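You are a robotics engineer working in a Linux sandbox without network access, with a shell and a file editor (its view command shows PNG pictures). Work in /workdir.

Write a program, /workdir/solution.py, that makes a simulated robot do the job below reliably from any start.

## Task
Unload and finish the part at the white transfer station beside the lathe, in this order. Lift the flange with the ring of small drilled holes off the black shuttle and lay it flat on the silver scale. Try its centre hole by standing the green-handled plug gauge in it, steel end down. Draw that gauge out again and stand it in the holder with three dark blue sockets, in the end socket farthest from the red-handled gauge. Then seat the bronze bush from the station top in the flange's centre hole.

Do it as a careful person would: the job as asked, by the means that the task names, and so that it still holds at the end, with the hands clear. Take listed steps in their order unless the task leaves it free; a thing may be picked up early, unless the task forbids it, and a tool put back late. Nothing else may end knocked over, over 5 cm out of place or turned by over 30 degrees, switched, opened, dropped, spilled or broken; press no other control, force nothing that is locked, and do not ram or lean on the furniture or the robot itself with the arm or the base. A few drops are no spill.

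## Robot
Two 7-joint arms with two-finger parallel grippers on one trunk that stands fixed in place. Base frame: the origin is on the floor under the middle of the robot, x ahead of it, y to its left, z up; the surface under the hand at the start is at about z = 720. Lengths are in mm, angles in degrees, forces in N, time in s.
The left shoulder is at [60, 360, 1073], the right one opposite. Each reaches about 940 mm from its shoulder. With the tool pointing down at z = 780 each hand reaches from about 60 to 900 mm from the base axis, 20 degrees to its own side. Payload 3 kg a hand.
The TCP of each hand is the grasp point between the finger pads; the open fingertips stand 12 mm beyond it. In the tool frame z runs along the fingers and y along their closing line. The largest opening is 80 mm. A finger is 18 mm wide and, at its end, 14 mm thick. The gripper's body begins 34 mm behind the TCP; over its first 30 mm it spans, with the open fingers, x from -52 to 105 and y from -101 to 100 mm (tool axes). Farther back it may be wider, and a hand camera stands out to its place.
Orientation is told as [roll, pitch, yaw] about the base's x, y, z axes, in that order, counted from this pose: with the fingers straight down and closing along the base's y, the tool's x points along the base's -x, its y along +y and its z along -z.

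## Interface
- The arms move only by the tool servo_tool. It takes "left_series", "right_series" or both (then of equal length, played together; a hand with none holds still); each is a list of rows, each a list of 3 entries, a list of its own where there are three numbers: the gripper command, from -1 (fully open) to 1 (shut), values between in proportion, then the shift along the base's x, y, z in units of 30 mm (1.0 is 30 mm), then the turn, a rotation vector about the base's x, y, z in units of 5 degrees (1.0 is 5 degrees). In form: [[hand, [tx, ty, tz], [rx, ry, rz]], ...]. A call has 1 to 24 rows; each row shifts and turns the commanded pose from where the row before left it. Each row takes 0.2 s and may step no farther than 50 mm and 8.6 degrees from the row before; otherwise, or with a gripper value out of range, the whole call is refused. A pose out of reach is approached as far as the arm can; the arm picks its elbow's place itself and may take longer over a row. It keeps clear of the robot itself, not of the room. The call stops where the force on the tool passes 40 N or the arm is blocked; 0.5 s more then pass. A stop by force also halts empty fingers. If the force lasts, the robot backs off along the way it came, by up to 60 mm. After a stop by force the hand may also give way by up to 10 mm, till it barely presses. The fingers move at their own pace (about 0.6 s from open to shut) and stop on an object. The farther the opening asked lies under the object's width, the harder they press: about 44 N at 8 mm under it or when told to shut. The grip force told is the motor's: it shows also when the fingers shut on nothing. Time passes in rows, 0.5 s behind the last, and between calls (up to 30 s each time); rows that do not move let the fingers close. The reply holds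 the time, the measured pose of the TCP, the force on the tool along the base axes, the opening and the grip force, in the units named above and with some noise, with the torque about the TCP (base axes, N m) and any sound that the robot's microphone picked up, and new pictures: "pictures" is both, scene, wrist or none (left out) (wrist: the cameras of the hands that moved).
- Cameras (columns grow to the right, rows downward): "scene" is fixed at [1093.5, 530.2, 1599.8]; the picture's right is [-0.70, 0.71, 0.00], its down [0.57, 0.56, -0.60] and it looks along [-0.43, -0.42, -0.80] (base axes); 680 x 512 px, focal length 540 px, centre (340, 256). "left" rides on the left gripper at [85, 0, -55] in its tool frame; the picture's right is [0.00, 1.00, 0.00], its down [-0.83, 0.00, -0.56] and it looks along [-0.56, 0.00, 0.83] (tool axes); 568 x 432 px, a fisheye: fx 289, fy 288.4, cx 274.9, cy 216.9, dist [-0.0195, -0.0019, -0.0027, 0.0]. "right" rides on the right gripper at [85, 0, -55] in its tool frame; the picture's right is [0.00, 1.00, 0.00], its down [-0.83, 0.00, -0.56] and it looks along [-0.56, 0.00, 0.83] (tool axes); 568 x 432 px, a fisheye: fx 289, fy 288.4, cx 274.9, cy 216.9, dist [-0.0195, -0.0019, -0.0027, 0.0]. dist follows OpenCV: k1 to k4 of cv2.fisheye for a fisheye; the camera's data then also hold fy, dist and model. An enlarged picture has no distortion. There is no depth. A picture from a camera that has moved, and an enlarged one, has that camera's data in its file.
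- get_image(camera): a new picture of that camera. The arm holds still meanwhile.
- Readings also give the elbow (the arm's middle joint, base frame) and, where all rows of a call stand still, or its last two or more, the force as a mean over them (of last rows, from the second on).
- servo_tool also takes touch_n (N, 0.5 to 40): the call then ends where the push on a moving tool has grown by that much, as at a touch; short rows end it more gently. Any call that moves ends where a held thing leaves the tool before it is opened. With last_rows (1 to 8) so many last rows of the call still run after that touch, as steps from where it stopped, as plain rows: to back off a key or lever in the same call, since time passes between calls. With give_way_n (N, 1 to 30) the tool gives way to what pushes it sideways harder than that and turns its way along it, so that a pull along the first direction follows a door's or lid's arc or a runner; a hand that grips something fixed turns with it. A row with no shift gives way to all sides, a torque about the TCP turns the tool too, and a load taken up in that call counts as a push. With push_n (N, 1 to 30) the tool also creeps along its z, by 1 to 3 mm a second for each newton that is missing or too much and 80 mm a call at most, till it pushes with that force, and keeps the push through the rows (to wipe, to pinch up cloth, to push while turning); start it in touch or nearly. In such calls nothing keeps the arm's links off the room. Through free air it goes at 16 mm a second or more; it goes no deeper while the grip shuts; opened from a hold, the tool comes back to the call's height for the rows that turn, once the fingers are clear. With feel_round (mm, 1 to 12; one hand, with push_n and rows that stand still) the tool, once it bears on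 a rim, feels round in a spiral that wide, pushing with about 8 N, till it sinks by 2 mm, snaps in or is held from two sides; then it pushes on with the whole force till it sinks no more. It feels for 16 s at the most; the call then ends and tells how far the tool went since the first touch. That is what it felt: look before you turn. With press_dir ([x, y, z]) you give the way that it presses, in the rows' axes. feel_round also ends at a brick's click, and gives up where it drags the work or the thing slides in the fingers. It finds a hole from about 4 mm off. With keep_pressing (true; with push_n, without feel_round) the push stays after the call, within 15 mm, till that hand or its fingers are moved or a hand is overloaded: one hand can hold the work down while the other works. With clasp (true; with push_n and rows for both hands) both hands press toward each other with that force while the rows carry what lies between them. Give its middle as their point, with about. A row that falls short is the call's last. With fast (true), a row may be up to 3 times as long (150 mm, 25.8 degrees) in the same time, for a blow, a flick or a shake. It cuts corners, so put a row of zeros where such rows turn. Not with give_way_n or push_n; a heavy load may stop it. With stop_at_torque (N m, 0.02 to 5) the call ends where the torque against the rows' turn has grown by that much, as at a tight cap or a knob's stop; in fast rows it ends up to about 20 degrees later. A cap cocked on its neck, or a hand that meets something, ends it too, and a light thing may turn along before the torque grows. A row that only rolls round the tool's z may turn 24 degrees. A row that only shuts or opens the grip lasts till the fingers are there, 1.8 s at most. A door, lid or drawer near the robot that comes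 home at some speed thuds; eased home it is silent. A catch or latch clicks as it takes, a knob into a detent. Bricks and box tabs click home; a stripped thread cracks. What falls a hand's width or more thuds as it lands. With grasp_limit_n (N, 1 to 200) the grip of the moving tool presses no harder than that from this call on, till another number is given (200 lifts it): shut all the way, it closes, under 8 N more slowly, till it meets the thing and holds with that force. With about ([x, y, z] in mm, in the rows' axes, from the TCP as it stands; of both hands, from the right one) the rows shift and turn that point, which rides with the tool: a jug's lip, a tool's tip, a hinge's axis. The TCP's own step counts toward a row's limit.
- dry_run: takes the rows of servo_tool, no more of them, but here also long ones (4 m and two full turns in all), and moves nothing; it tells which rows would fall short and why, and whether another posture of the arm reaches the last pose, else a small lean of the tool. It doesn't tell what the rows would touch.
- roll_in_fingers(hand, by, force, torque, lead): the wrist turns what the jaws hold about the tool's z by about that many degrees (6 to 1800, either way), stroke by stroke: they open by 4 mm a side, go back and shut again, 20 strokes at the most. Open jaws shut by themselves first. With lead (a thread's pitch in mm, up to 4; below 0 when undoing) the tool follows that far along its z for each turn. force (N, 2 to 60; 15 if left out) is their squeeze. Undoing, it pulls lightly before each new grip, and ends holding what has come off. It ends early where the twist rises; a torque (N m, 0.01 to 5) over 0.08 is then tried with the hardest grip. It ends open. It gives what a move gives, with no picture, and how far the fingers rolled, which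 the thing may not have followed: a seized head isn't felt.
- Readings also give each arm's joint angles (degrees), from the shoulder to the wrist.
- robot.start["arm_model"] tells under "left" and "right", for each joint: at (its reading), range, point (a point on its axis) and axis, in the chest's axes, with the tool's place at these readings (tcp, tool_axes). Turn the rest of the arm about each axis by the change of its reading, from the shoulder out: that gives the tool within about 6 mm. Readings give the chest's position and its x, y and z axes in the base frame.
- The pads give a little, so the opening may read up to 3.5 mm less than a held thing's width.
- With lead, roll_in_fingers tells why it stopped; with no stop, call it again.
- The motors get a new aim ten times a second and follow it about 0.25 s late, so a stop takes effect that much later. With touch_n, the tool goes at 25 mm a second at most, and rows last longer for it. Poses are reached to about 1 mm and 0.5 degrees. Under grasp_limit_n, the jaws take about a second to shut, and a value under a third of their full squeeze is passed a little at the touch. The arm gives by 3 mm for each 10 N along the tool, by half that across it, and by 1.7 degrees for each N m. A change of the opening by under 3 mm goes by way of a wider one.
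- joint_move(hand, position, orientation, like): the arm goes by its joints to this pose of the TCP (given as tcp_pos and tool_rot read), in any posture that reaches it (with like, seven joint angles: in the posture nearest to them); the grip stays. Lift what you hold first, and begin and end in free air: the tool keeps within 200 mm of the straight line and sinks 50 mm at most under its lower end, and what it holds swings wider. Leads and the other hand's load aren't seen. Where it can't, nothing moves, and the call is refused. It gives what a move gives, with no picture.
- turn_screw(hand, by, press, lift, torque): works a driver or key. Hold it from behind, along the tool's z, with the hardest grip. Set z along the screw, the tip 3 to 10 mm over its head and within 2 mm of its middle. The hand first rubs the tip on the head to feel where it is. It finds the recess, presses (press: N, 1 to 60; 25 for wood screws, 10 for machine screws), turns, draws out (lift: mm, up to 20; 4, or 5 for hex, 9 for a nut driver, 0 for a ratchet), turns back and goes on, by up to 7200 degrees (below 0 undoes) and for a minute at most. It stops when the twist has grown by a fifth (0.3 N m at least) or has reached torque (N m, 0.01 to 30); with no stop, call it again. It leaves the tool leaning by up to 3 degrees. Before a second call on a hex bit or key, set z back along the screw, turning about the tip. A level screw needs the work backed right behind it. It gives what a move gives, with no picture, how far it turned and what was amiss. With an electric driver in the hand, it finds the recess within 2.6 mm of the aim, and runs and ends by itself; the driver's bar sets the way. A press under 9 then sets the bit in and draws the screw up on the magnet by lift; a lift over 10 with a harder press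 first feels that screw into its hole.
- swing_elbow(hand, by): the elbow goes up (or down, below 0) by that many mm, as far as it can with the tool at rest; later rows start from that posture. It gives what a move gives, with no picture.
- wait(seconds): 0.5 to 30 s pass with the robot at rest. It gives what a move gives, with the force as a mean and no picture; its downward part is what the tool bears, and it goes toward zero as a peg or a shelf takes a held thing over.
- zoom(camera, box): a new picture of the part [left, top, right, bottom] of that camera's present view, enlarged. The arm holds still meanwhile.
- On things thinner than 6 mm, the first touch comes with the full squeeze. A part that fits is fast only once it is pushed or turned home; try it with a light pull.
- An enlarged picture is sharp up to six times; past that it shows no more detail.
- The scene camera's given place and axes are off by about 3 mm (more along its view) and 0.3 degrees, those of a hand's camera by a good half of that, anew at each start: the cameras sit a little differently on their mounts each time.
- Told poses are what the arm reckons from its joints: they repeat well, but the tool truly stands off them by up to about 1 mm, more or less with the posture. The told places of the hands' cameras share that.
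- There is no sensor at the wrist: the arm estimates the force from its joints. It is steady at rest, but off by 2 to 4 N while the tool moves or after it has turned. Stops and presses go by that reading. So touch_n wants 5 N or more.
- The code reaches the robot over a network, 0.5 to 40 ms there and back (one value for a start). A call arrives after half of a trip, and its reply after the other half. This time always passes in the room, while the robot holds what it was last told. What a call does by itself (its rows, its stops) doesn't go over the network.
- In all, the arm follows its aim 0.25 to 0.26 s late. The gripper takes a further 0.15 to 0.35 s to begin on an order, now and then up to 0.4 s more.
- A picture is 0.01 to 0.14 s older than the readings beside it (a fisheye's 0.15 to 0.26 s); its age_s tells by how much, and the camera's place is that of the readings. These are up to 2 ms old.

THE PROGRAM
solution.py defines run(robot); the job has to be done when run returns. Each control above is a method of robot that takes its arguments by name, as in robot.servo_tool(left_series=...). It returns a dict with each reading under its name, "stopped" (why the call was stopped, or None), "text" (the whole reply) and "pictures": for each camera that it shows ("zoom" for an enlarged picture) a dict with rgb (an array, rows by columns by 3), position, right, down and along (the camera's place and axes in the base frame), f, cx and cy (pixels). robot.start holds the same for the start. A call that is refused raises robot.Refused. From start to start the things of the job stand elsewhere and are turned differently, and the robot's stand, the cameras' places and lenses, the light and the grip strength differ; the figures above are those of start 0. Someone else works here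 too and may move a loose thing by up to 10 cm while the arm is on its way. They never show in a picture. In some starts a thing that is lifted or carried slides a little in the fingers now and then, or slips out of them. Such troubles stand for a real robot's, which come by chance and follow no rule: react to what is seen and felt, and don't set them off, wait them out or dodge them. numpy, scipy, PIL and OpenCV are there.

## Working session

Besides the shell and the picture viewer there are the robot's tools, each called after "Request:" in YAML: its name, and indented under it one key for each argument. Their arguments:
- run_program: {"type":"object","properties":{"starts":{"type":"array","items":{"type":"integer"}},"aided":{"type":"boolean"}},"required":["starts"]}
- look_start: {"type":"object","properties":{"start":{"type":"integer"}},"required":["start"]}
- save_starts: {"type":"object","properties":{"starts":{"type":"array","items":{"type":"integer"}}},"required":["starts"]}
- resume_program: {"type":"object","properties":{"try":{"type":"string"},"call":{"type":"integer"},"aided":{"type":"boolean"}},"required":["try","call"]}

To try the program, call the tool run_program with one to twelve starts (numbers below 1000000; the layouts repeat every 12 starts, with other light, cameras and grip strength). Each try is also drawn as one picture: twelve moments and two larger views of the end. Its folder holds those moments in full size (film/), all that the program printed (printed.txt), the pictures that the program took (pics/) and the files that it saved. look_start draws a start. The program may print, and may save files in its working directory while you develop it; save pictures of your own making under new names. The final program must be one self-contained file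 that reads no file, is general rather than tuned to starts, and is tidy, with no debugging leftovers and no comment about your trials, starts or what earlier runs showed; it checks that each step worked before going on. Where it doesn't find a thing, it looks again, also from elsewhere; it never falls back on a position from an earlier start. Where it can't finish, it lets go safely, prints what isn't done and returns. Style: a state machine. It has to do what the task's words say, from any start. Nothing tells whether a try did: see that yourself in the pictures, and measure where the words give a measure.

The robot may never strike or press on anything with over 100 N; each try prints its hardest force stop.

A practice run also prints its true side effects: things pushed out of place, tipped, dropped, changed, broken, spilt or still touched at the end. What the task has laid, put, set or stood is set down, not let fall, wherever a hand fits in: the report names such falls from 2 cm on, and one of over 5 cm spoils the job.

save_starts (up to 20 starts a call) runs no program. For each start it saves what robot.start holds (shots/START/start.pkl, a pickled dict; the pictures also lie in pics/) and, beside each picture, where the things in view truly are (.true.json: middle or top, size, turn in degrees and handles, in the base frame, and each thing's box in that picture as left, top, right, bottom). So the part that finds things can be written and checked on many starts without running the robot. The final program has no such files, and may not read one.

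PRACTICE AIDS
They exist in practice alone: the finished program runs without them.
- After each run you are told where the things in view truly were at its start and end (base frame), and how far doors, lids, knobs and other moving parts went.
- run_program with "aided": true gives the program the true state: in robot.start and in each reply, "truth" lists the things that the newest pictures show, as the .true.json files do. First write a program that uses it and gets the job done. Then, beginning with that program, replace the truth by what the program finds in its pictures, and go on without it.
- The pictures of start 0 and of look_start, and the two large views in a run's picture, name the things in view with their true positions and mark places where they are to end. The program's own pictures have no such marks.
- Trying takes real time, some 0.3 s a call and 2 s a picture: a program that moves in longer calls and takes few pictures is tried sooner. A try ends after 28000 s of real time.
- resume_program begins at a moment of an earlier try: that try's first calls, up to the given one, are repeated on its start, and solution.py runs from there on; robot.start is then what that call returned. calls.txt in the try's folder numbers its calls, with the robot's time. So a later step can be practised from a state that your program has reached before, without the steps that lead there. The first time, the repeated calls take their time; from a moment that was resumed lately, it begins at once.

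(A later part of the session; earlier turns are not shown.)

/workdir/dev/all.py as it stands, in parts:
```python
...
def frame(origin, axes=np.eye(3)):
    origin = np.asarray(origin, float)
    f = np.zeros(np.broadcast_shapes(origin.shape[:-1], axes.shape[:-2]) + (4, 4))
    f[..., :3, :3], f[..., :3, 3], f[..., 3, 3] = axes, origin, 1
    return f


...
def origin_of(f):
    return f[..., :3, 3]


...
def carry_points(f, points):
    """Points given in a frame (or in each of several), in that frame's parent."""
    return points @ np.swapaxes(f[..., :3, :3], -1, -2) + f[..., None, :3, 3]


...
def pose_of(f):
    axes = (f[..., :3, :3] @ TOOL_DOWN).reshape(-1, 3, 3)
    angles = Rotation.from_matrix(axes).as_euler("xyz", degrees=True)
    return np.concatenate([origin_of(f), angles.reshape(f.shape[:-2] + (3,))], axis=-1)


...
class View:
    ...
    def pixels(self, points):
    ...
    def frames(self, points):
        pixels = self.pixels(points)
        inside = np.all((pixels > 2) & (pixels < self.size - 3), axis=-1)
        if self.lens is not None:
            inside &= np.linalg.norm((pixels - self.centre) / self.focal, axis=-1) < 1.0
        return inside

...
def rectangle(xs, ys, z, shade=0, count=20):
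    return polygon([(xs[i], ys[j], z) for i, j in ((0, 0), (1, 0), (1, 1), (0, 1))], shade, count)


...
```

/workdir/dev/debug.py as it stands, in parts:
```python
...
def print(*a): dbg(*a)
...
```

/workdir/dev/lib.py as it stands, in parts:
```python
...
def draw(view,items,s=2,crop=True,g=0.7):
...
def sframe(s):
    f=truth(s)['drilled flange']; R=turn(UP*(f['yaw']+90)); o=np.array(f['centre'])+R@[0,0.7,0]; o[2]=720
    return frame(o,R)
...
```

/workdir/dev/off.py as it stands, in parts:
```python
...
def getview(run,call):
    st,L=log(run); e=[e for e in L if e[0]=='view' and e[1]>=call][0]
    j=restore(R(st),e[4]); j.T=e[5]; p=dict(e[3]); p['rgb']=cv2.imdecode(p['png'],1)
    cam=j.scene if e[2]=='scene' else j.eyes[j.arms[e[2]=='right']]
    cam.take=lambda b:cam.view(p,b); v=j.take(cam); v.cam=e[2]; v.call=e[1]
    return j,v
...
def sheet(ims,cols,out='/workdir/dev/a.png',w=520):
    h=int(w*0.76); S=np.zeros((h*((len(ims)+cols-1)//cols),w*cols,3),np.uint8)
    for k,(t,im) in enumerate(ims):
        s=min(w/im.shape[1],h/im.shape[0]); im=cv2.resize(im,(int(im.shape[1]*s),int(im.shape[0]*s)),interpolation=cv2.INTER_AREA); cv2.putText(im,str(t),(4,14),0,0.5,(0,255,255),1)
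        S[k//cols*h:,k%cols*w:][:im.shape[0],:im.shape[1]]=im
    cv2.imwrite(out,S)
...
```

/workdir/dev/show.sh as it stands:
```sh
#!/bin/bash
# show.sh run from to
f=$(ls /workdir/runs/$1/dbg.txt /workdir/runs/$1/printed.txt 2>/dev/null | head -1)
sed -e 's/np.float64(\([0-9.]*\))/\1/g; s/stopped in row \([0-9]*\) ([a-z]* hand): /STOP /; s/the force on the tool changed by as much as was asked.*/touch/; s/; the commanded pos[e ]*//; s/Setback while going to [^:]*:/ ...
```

```bash
cd /workdir/dev && W=175 bash show.sh 020_start51 75 175 | grep -v "^== .*\(approach\|release\|align\|lower\|recover\|carry\)" | head -48; python3 off.py 020_start51 | cut -c1-500
```

```text
 #75 left touch_n=10.0 [687.5 32.6 737.5 -0.2 0. -24.7] F [-0.1 -0.4 2.5] w 44.2 
 TRUTH moved green plug gauge [714.0, 9.0, 733.0] -> [719.0, 18.0, 733.0] tilt 95
== #76 t=159 cpu=42 lift [G -> flange] left at [687.5 32.6 737.9 -0.2 0. -24.7] w 29.2
 hold #82 [-4.5 -0. 16.6 -180. -85. 180. ] G [723.9 15.3 784.2] tilt 95.1 err [4.9 -1.7 -2.8] tt 95 [0.0, 0.0, 0.0, 0.0]
 way left hold [-0. 16.6 -85. ] pick [687, 33, 793, 0, 0, -25] put [688, 44, 740, 0, -1, 60] None 0 cost 192 of 1 (3.2s)
 hold #89 [-4.5 -0. 16.6 -180. -85. 180. ] G [723.6 15.6 796. ] tilt 95.1 err [4.6 -1.4 -3. ] tt 95 [0.0, 0.0, 0.0, 0.0]
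 way left hold [-0. 16.6 -85. ] pick [687, 33, 805, 0, 0, -25] put [688, 44, 740, 0, -1, 60] None 0 cost 192 of 1 (3.9s)
 hold #96 [-8.1 -0.6 11.7 -3.4 -88.2 3.4] G [710. 83.8 788.8] tilt 87.2 err [5. 9.8 -1.2] tt 94 [0.53, 0.55, 0.62, 0.63]
SETBACK the G has slid, or its resting place has moved.
 way left hold [-0.6 11.7 -88.2] pick [688, 44, 795, 0, -1, 60] put [663, 19, 744, 0, 6, 70] None 0 cost 189 of 1 (4.0s)
 hold #103 [-8.2 -0.5 11.7 -3.4 -88.2 3.4] G [703.2 79.3 788. ] tilt 88.6 err [5.2 10.3 -2. ] tt 95 [0.6, 0.61, 0.64, 0.61]
 way left hold [-0.5 11.7 -88.2] pick [682, 38, 796, 0, 0, 62] put [668, 57, 744, 0, 6, 60] None 0 cost 184 of 1 (4.1s)
 hold #108 [-8.4 -0.2 11.7 -3.4 -88.2 3.4] G [690. 96.3 787.3] tilt 94.0 err [5. 9.3 -2.7] tt 100 [0.62, 0.62, 0.62]
 #112 left touch_n=10 [667.4 57.5 737.9 0.3 4.9 60.2] F [-0.4 -0.4 2.8] w 29.2 
 review #115: G [685.1 89.9 731.7] tilt 95.0 err [1.1 1.9 -1.3] tt 95 g0.4
== #115 t=229 cpu=84 locate [G -> flange] left at [667.6 57.3 781.4 0.2 5.6 60.2] w 44.2
 way left hold [0. 92.5 -25. ] pick [699, 114, 737, 0, -25, 45] put [864, 100, 831, 0, -25, -30] flange 1 cost 53 of 8 (0.2s)
 way left hold [0. 92.5 -25. ] pick [699, 114, 737, 0, -25, 45] put [864, 100, 831, 0, -25, -30] flange 1 cost 53 of 8 (0.2s)
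 inspect #120 G [685.9 89.7 732.1] tilt 94.4 err [1.9 1.7 -0.9] tt 95 [0.92]
== #120 t=241 cpu=87 grip [G -> flange] left at [697.7 113.6 781.6 0.1 -25.1 45.3] w 44.2
 #125 left touch_n=10.0 [699.5 113.2 743.2 0.1 -25.1 45.3] F [0. -0.5 0.1] w 44.2 STOP touch
 #126 left touch_n=13.0 [699.5 112.9 743.1 0.5 -25.1 45.2] F [0.5 0. 0.3] w 44.2 STOP touch
SETBACK the fingers met something before they were round the G.
== #128 t=255 cpu=87 locate [G -> flange] left at [699.7 112.6 788.1 0.4 -25.2 45.2] w 44.2
 way left hold [-0. 92.5 30. ] pick [699, 114, 737, 0, 30, -134] put [863, 101, 831, 0, 30, -150] flange -1 cost 47 of 7 (0.1s)
 way left hold [-0. 92.5 30. ] pick [699, 114, 737, 0, 30, -134] put [863, 101, 831, 0, 30, -150] flange -1 cost 47 of 7 (0.2s)
 inspect #134 G [685.5 87.3 733.7] tilt 97.4 err [1.5 -0.7 0.7] tt 95 [0.71, 0.71, 0.64, 0.93, 0.95, 0.93]
== #134 t=267 cpu=91 grip [G -> flange] left at [700.4 113.1 781.6 0. 29.9 -134.4] w 44.2
 #139 left touch_n=10.0 [698.9 112.1 743.3 -0.1 29.9 -134.4] F [0.9 0.9 0.2] w 44.2 STOP touch
 #140 left touch_n=13.0 [699.4 111.9 743.1 -0.4 30. -134.5] F [-0.5 0.2 -0.6] w 44.2 STOP touch
SETBACK the fingers met something before they were round the G.
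== #142 t=280 cpu=91 locate [G -> flange] left at [699.5 112. 767.9 -0.3 30. -134.5] w 44.2
 way left hold [0. 92.5 15. ] pick [699, 111, 738, 0, 15, -134] put [863, 101, 831, 0, 15, -200] flange 1 cost 48 of 7 (0.1s)
 way left hold [0. 92.5 15. ] pick [699, 111, 738, 0, 15, -134] put [863, 101, 831, 0, 15, -200] flange 1 cost 50 of 8 (0.2s)
 inspect #147 G [684.1 85.6 731.8] tilt 95.5 err [0.1 -2.4 -1.2] tt 95 [0.93]
== #147 t=289 cpu=92 grip [G -> flange] left at [698.6 110.7 782.6 0.2 15.1 -134.4] w 44.2
 #150 left touch_n=10.0 [697.7 109. 742.4 0.1 15.1 -134.4] F [-1.2 -0.6 1. ] w 44.2 STOP touch
 #151 left touch_n=13.0 [697.6 108.5 742.1 -0.4 15. -135. ] F [-0.1 1.6 0.2] w 44.5 STOP touch
SETBACK the fingers met something before they were round the G.
== #153 t=300 cpu=92 locate [G -> flange] left at [698.4 108.8 766.5 -0.3 15.1 -135. ] w 44.2
 way left hold [0. 92.5 42. ] pick [698, 109, 737, 0, 42, -120] put [863, 101, 831, 0, 42, 110] flange 1 cost 48 of 6 (0.1s)
 way left hold [0. 92.5 42. ] pick [698, 109, 737, 0, 42, -120] put [863, 101, 831, 0, 42, 110] flange 1 cost 50 of 6 (0.1s)
 inspect #158 G [685.1 86.8 731.4] tilt 95.3 err [1.1 -1.2 -1.6] tt 95 [0.93]
== #158 t=311 cpu=94 grip [G -> flange] left at [697.8 109.9 781.6 0.3 42.3 -119.6] w 44.2
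 #161 left touch_n=10.0 [700. 109. 751.5 0.3 41.4 -119.9] F [1.2 -0.6 3.5] w 44.2 STOP touch
 #162 left touch_n=13.0 [698.9 109.5 750.5 0.4 41.2 -119.6] F [1.4 -1.1 2.5] w 44.2 STOP touch
SETBACK the fingers met something before they were round the G.
== #164 t=321 cpu=94 locate [G -> flange] left at [699.3 110.5 769.8 -0.1 42.3 -120. ] w 44.2
1s 2l 3r 6l 8l 10l 17s 19l 21l 27l 30s 31l 34l 39l 40s 46l 49l 51l 52lz 59l 61lz 64s 66l 68l 71l 72lz 78l 80lz 81lz 82lz 84s 85l 87lz 88lz 89lz 92l 94lz 95lz 96lz 98s 99l 101lz 102lz 103lz 105l 107lz 108lz 115l 117l 119l 120lz 130l 133l 134lz 144l 146l 147lz 155l 157l 158lz 166l 168l 169lz 179l 182l 183lz 194s 196l 199l 200lz 209l 211l 212lz 221l 225l 226lz 235l 237l 238lz 250s 252l 254l 257l 258lz
```

```bash
cd /workdir/dev && cat > t44.py <<'E'
from off import *
ims=[]
for c in (68,82,117,119,133,146):
    j,v=getview('020_start51',c); im=draw(v,[],1,False)
    if c!=82:
        P=carry_points(j.bench.station,rectangle((-438,138),(-90,150),7,count=120)[:,:3]); P=P[v.frames(P)]
        for p in v.pixels(P): cv2.circle(im,(int(p[0]),int(p[1])),1,(0,0,255),-1)
    ims.append((c,im))
sheet(ims,3)
print(origin_of(np.linalg.inv(j.bench.station)@frame([699,113,720])),pose_of(j.bench.station),pose_of(sframe(3)))
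E
python3 t44.py; sed -n '/    def measure/,/    def patches/p' src/40_bench.py | head -30;  sed -n '/    def solids/,/    def exposure/p' src/40_bench.py | head -50
```

```text
[-216.6 -115.2    0. ] [ 768.7  348.2  720.  -180.     0.  -134.5] [ 770.5  346.5  720.  -180.     0.  -135. ]
    def measure(self, views, name, guess, reach, freedom=None):
        """Fit a thing near a guess; the score counts its paint too."""
        model = MODELS[name]
        middle, radius = bounds(name, guess)
        views = [view.toward(middle, radius, self.solids(name)) for view in views]
        place, score = fit_shape(views, model.shape, guess, freedom or freedom_of(name, guess), reach)
        if model.paint is None:
            return Fit(place, score)
        view = views[0]
        spots = carry_points(place, model.spots)
        columns, rows = np.rint(view.pixels(spots[view.sees(spots)])).astype(int).T
        share = model.paint.shows(view.hsv[rows, columns]).sum() / max(len(rows), 1)
        if view.grain(middle) > 0.75:
            # A coarse view does not tell how far off a small thing is.
            found = middle_of(name, place)
            place = frame(view.at_height(view.pixels(found), middle[2]) - found) @ place
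        return Fit(place, score * min(1.0, share / 0.8))

    def exposure(self, view, name, place):
        """The share of a thing that the view would show."""
        view = view.toward(*bounds(name, place), self.solids(name))
        return view.sees(outline_points(name, place)).mean()

    def landings(self, view, name, place):
        """A place on the station top, and those along its line of sight that rest on other things."""
        hull = carry_points(place, MODELS[name].hull)
        sight = view.eye - hull.mean(axis=0)
        shifts = np.outer(np.arange(3.0, 70.0, 2.0), sight / max(sight[2], 1.0))
        gaps = [solid.distance(hull + shifts[:, None]).min(axis=1)
                for solid in self.fixed(STATION_FLOORS) + self.solids(name)]
    def solids(self, *without):
        return self.fixed(STATION_SOLIDS) + self.things(*without)

    def obstacles(self, *without):
        rims = [FLANGE_RIM.within(self.places[FLANGE])] if FLANGE in self.places.keys() - without else []
        return self.fixed(STATION_FLOORS + KEEP_OUT) + self.solids(*without) + rims

    def holes(self):
        """The places where a plug can stand inside another thing."""
        holes = list(sockets(self.places[HOLDER])) if HOLDER in self.places else []
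        return holes + ([self.places[FLANGE]] if FLANGE in self.places else [])

    def note(self, name, place, grain=np.inf):
        """Take note of a place.  A flange that is nearly flat on the scale is flat on it."""
        gap = origin_of(place)[2] - STATION_TOP - SCALE_TOP
        if name == FLANGE and slant(axis_of(place)) < 4 and abs(gap) < 4:
            place = frame(origin_of(place) + BORE_MOUTH * (axis_of(place) - UP) - gap * UP)
        self.places[name], self.grains[name] = place, grain
        self.last_seen[name] = middle_of(name, place)
        self.missing.discard(name)

    def forget(self, name, point):
        self.places.pop(name, None)
        self.last_seen[name] = point
        self.missing.add(name)

    def over_station(self, point):
        x, y, _ = (point - origin_of(self.station)) @ self.station[:3, :3]
        return STATION_X[0] - 15 < x < STATION_X[1] + 15 and STATION_Y[0] - 15 < y < STATION_Y[1] + 25

    def find_station(self, views):
        """Look for the flange, and round it for the station's edges."""
        shape = MODELS[FLANGE].shape
        level = frame(UP * (STATION_TOP + SHUTTLE_PIN))
        for view in views:
            for guess in leaning(sweep(view, shape, level, (0, 1150), (-1100, 1100), [0], 6.0, 5)):
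                flange = fit_shape([view], shape, guess, (12, 12, 0, 12, 12, 0), 18)
                if flange.score < FIND_SCORE:
                    continue
                plane = frame([*origin_of(flange.frame)[:2], STATION_TOP])
                for place in sweep(view, STATION, plane, (-40, 40), (-40, 40), np.arange(0, 360, 1.5), 5.0, 2):
                    fit = fit_shape(views, STATION, place, STANDING, 14)
                    if fit.score > KEEP_SCORE:
                        self.station = fit.frame
                        self.note(FLANGE, flange.frame)
                        return True
        return False

    def fit_station(self, views, freedom):
        views = [view.toward(origin_of(self.station), 2000, self.things()) for view in views]
```

View /workdir/dev/a.png

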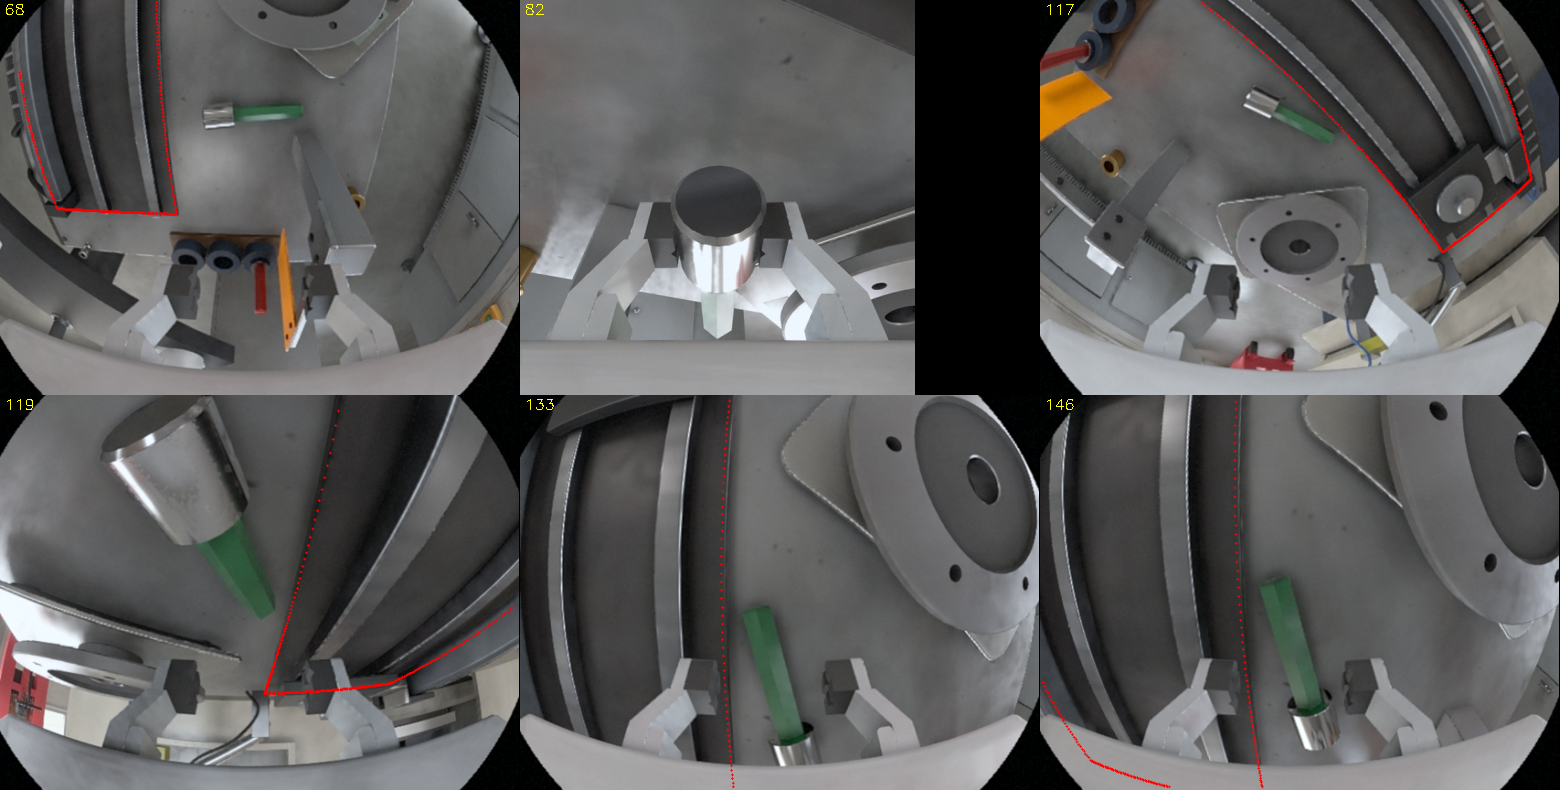

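```bash
cd /workdir/dev && W=150 bash show.sh 020_start59 196 470 | grep "^ way\|inspect\|hold #\|OUT\|left the" | sed 's/ \[[01]\.[0-9]*,.*$//; s/ ([0-9.]*s)//; s/right //' | uniq | awk '/^ way/{if(/of 1$/ && n++%2==0)next} /hold #/{if(h++)next} /inspect/{h=0} 1' | cut -c1-130 | head -60
```

```text
 way hold [0. -1. 25.] pick [632, 20, 750, 0, -25, 180] put [608, -10, 748, 0, 42, 130] None 0 cost 226 of 12
 way hold [0. -1. 25.] pick [631, 20, 750, 0, -25, 180] put [608, -10, 748, 0, 42, 130] None 0 cost 223 of 12
 inspect #201 bush [631.9 19.8 734.7] tilt 180.0 err [-0.1 -0.2 0.7] tt 180 [0.88]
 hold #211 [-1.3 0.3 -1.3 179.3 23.9 179.7] bush [632.9 19.8 789.5] tilt 178.5 err [0.9 -0.2 0.5] tt 180
 way hold [0.3 -1.3 23.9] pick [631, 18, 805, 0, -21, 177] put [608, -10, 748, 0, 43, 130] None 0 cost 206 of 1
 way hold [0. 26. 66.9] pick [623, -29, 738, 0, 30, 118] put [618, -36, 738, 0, 28, 110] None 0 cost 167 of 4
 inspect #231 bush [615.6 -20.1 736.4] tilt 83.4 err [-0.4 0.9 -0.6] tt 83 [0.91]
 hold #239 [1.3 0. 27.6 -151. 64. -153.5] bush [614.2 -18.5 788.8] tilt 83.2 err [-0.8 1.5 -2.2] tt 83
 way hold [-0. 27.4 63.8] pick [623, -32, 794, -1, 29, 111] put [623, -35, 739, -1, 28, 107] None 0 cost 151 of 1
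 way hold [0. 26. 65.] pick [618, -36, 738, 0, 30, 118] put [618, -36, 738, 0, 30, 110] None 0 cost 163 of 4
 inspect #260 bush [611.9 -25.8 737. ] tilt 85.0 err [-1.1 0.2 -0. ] tt 83
 hold #268 [0.4 -0.6 26.9 176.6 65.9 176.9] bush [611.5 -25.2 790.4] tilt 84.0 err [-0.5 0.8 -0.6] tt 83
 way hold [-0.4 26.9 65.9] pick [607, -36, 793, 0, 30, 116] put [589, -36, 738, 0, 29, 111] None 0 cost 147 of 1
 way hold [0. 26. 65.] pick [588, -36, 738, 0, 30, 112] put [588, -36, 738, 0, 30, 110] None 0 cost 159 of 8
 way hold [0. 26. 65.] pick [588, -36, 738, 0, 30, 112] put [588, -36, 738, 0, 30, 110] None 0 cost 162 of 8
 inspect #291 bush [583.9 -24.6 737. ] tilt 85.0 err [-1.1 0.4 1. ] tt 83
 #296 [587.7 -35.4 766.3 -0.2 29.8 110.2] F [0.8 -1.1 -0.9] w 0.0 STOP the held thing left the toolis now the measured one 
 way hold [0. 26. 66.4] pick [611, -40, 738, 0, 30, 115] put [618, -36, 738, 0, 29, 110] None 0 cost 160 of 2
 way hold [-0. 26. 66.2] pick [612, -36, 738, 0, 30, 118] put [618, -36, 738, 0, 29, 110] None 0 cost 164 of 3
 inspect #306 bush [605.8 -25.2 736.4] tilt 83.9 err [-1.2 -0.2 0.4] tt 83 [0.89]
 hold #315 [0.5 -0.5 26.8 176.9 66.7 177.1] bush [605. -24.5 789.9] tilt 83.5 err [-1. 0.5 -1.1] tt 83
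 way hold [-0.4 26.8 66.7] pick [615, -36, 793, 0, 29, 115] put [618, -36, 739, 0, 28, 111] None 0 cost 147 of 1
 way hold [0. 26. 65.] pick [618, -35, 738, 0, 30, 111] put [618, -36, 738, 0, 30, 110] None 0 cost 159 of 7
 inspect #335 bush [614. -23.3 736.9] tilt 85.0 err [-1. -0.3 0.9] tt 83
 hold #345 [11.5 -0.5 28. 178.6 68.5 178.8] bush [613.7 -22.6 778.7] tilt 81.4 err [-1.3 0.4 -0.3] tt 83
 way hold [-0.6 28. 68.5] pick [608, -35, 797, 0, 29, 110] put [589, -36, 750, 0, 26, 111] None 0 cost 146 of 1
 way hold [0. 26. 66.9] pick [595, -48, 738, 0, 30, 113] put [618, -36, 738, 0, 28, 110] None 0 cost 165 of 4
 way hold [0. 26. 66.9] pick [593, -46, 738, 0, 30, 112] put [588, -36, 738, 0, 28, 110] None 0 cost 164 of 4
 inspect #369 bush [589.8 -34.4 736.3] tilt 83.1 err [-0.2 0.6 -0.7] tt 83 [0.95]
 hold #378 [1.6 -0.2 26.7 -177. 70. -177.2] bush [589.2 -34.3 788.5] tilt 80.0 err [-0.8 0.7 -0.5] tt 79
 way hold [-0.2 26.7 70. ] pick [601, -43, 793, 0, 28, 107] put [614, -37, 740, 0, 25, 99] None 0 cost 146 of 1
 way hold [0. 26. 65.] pick [615, -37, 738, 0, 30, 101] put [614, -37, 738, 0, 30, 100] None 0 cost 159 of 7
 way hold [0. 26. 65.] pick [615, -37, 738, 0, 30, 101] put [614, -37, 738, 0, 30, 100] None 0 cost 162 of 7
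 inspect #397 bush [612.1 -25. 737. ] tilt 85.0 err [-0.9 -0. 1. ] tt 83
 hold #406 [0.8 -0.5 26.8 177.3 66.2 177.6] bush [610.9 -24.6 790.1] tilt 83.8 err [-1.1 0.4 -0.9] tt 83
 way hold [-0.6 26.8 66.2] pick [614, -37, 794, 0, 29, 101] put [614, -37, 739, 0, 29, 101] None 0 cost 147 of 1
 way hold [-0. 26. 65.] pick [613, -37, 738, 0, 30, 101] put [614, -37, 738, 0, 30, 100] None 0 cost 159 of 7
 inspect #426 bush [611.3 -24.8 737. ] tilt 85.0 err [-0.7 0.2 1. ] tt 83
 #433 [613.1 -35.9 792.6 0. 30.3 99.7] F [-1.7 -0.6 1.6] w 0.0 STOP the held thing left the toolis now the measured one 
 way left hold [0. 26. 68.] pick [602, -35, 738, 0, -15, 0] put [605, -14, 748, 0, 57, 30] None 0 cost 83 of 10
 way hold [0. 26.8 -41.1] pick [610, -24, 745, 0, 42, 102] put [611, -11, 750, 0, -30, 190] None 0 cost 79 of 8
 inspect #446 bush [613.1 -35.1 736.2] tilt 83.2 err [-1.9 3.9 -0.8] tt 83
 hold #455 [-6.4 0. 26.6 -1.2 -42.2 0.8] bush [612.6 -35. 791.1] tilt 84.3 err [-1.4 4. 1.1] tt 83
 way hold [-0.5 27.7 -49.5] pick [611, -23, 812, 0, 42, 102] put [606, -11, 754, 1, -28, 189] None 0 cost 46 of 1
```

```bash
cd /workdir/dev && grep -n "resting_place\|stopovers" src/*.py sim.py mc.py mc2.py debug.py drop.py | cut -c1-120; sed -n '/^def wrap/,+3p;/^def apart/,+3p;/^def lattice/,+4p' src/10_geometry.py; cat mc.py mc2.py drop.py
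```

```text
src/70_handling.py:77:def resting_place(way):
src/70_handling.py:246:    def stopovers(self, picks):
src/70_handling.py:264:        ways = (way._replace(cost=way.cost + self.onward_cost(way, spot)) for way, spot in self.s
src/70_handling.py:268:        rest = resting_place(way)
src/80_job.py:531:                self.travel(arm, raised(next(self.options.stopovers(self.in_hand()))[0].put, HOVER))
def wrap(angle, period=360.0):
    return (angle + period / 2) % period - period / 2


def apart(a, b):
    """Distance as seen from above."""
    return np.linalg.norm(np.asarray(a)[..., :2] - np.asarray(b)[..., :2], axis=-1)

def lattice(xs, ys):
    return combinations(xs, ys, [0])


def balls(radius, xs, ys, zs):
"""Monte Carlo of fallen things: rest poses"""
from sim import *
import sim
sim.VERB=False
def setup(s,step):
    j=mkjob(s); b=j.bench
    b.note(FLANGE,b.places[SCALE]@frame(UP*SCALE_TOP))
    if step is SEAT_BUSH: b.note(GAUGE,seat_of(STOW_GAUGE,b.places))
    j.steps=list(STEPS[STEPS.index(step):]); return j
def fall(j,rng):
    b=j.bench; th=j.step.thing; hull=MODELS[th].hull
    solids=b.fixed(STATION_FLOORS)+b.solids(th)+placed([drum(90,(24,32))],b.places[FLANGE])
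    gap=lambda P:np.min([s.distance(carry_points(P,hull)).min(axis=-1) for s in solids],axis=0)
    a=origin_of(b.places[th]) if j.step is not STOW_GAUGE else origin_of(b.places[FLANGE]); c=origin_of(seat_of(j.step,b.places))
    com=30 if th==GAUGE else 15; t0=94 if th==GAUGE else 83
    while 1:
        p=a+rng.uniform()*(c-a)+rng.normal(0,20 if th==GAUGE else 35,3); yaw=rng.uniform(0,360)
        zs=np.arange(734.,800,1.5); best=None
        for tilt in ([94,88,82,76,70,62,54,100,108] if th==GAUGE else [83]):
            P=frame(np.outer(zs,UP))@tipped(np.r_[p[:2],0],com,yaw,tilt); g=gap(P)>-1.2
            if not g[-1]: continue
            k=len(zs)-np.argmin(g[::-1]) if not g.all() else 0
            if best is None or k<best[0]: best=k,P[k],tilt
        if best is None or best[0]>8: continue
        P=best[1]
        if best[2]==t0:
            d=heading(yaw+rng.choice([-90,90])); 
            for _ in range(int(rng.exponential(15 if th==GAUGE else 40)/2)):
                Q=frame(2*d)@P
                if gap(Q)<-1.3: break
                P=Q
        x,y,_=(carry_points(P,UP[None]*com)[0]-origin_of(b.station))@b.station[:3,:3]
        if STATION_X[0]<x<STATION_X[1] and STATION_Y[0]<y<STATION_Y[1]: return P
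if __name__=='__main__':
    rng=np.random.default_rng(0); D=[]
    for s in range(12):
        for k,n in ((1,6),(2,4),(3,8)):
            j=setup(s,STEPS[k])
            D+=[(s,k,fall(j,rng)) for _ in range(n)]
    pickle.dump(D,open('falls.pkl','wb'))
from mc import *
D=pickle.load(open('falls.pkl','rb')); J={}; res=[]; t=time.time()
for s,k,P in D:
    if (s,k) not in J: J={(s,k):setup(s,STEPS[k])}
    j=J[s,k]; j.bench.note(j.step.thing,P); picks=j.options.picks(P); w=Way(0.0) if picks else Way(); picks=picks or j.options.picks(P,True)
    res.append((s,k,len(picks),w.cost,np.linalg.inv(j.bench.station)@P))
for th,ks in(('gauge',(1,2)),('bush',(3,))):
    r=[x for x in res if x[1] in ks]; print(th,len(r),'pickable',sum(x[2]>0 for x in r),'direct',sum(x[3]<1e9 for x in r))
print((time.time()-t)/len(D))
im=np.full((620,820,3),255,np.uint8); px=lambda p:(int(p[0]+570),int(220-p[1]))
for so in STATION_FLOORS+STATION_SOLIDS:
    o=origin_of(so.frame); cv2.rectangle(im,px(o-so.half),px(o+so.half),(120,120,120),1)
for i,(s,k,n,c,P) in enumerate(res):
    col=(0,160,0) if c<1e9 else (255,120,0) if n else (0,0,255); a,b=carry_points(P,np.array([[0,0,0],[0,0,115 if k<3 else 28.]]))
    cv2.line(im,px(a),px(b),col,1 if k<3 else 3); cv2.circle(im,px(a),4,col,-1)
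    if not n: cv2.putText(im,str(i),px(a),0,0.4,(0,0,0))
cv2.imwrite('a.png',im)

# ---- practice only: let go of things on the way
DROPS={GAUGE:2,BUSH:1}
_travel=Cell.travel; _play=Arm.play; _armed=[False]; _rng=[None]
def travel(self,arm,goal,short=0.0):
    if _rng[0] is None: _rng[0]=np.random.default_rng(int(time.time()))
    _armed[0]=bool(self.held and arm is self.arm and DROPS.get(self.held,0)>0 and not (self.step is TRY_BORE and DROPS[GAUGE]<2))
    try: return _travel(self,arm,goal,short)
    finally: _armed[0]=False
def play(self,poses,**o):
    if _armed[0] and len(poses)>4 and _rng[0].uniform()<0.7:
        _armed[0]=False; DROPS[JOB.held]-=1; k=int(_rng[0].integers(1,len(poses)-2))
        stop=_play(self,poses[:k])
        if stop: return stop
        dbg('      INJECT drop of',JOB.held,'foot at',origin_of(JOB.held_place()))
        self.opening=min(80,self.width+6); _play(self,list(poses[k:k+2])+[poses[k+1]]*3); self.set_fingers(0.0)
        return 'the held thing left the tool'
    return _play(self,poses,**o)
Cell.travel=travel; Arm.play=play
```

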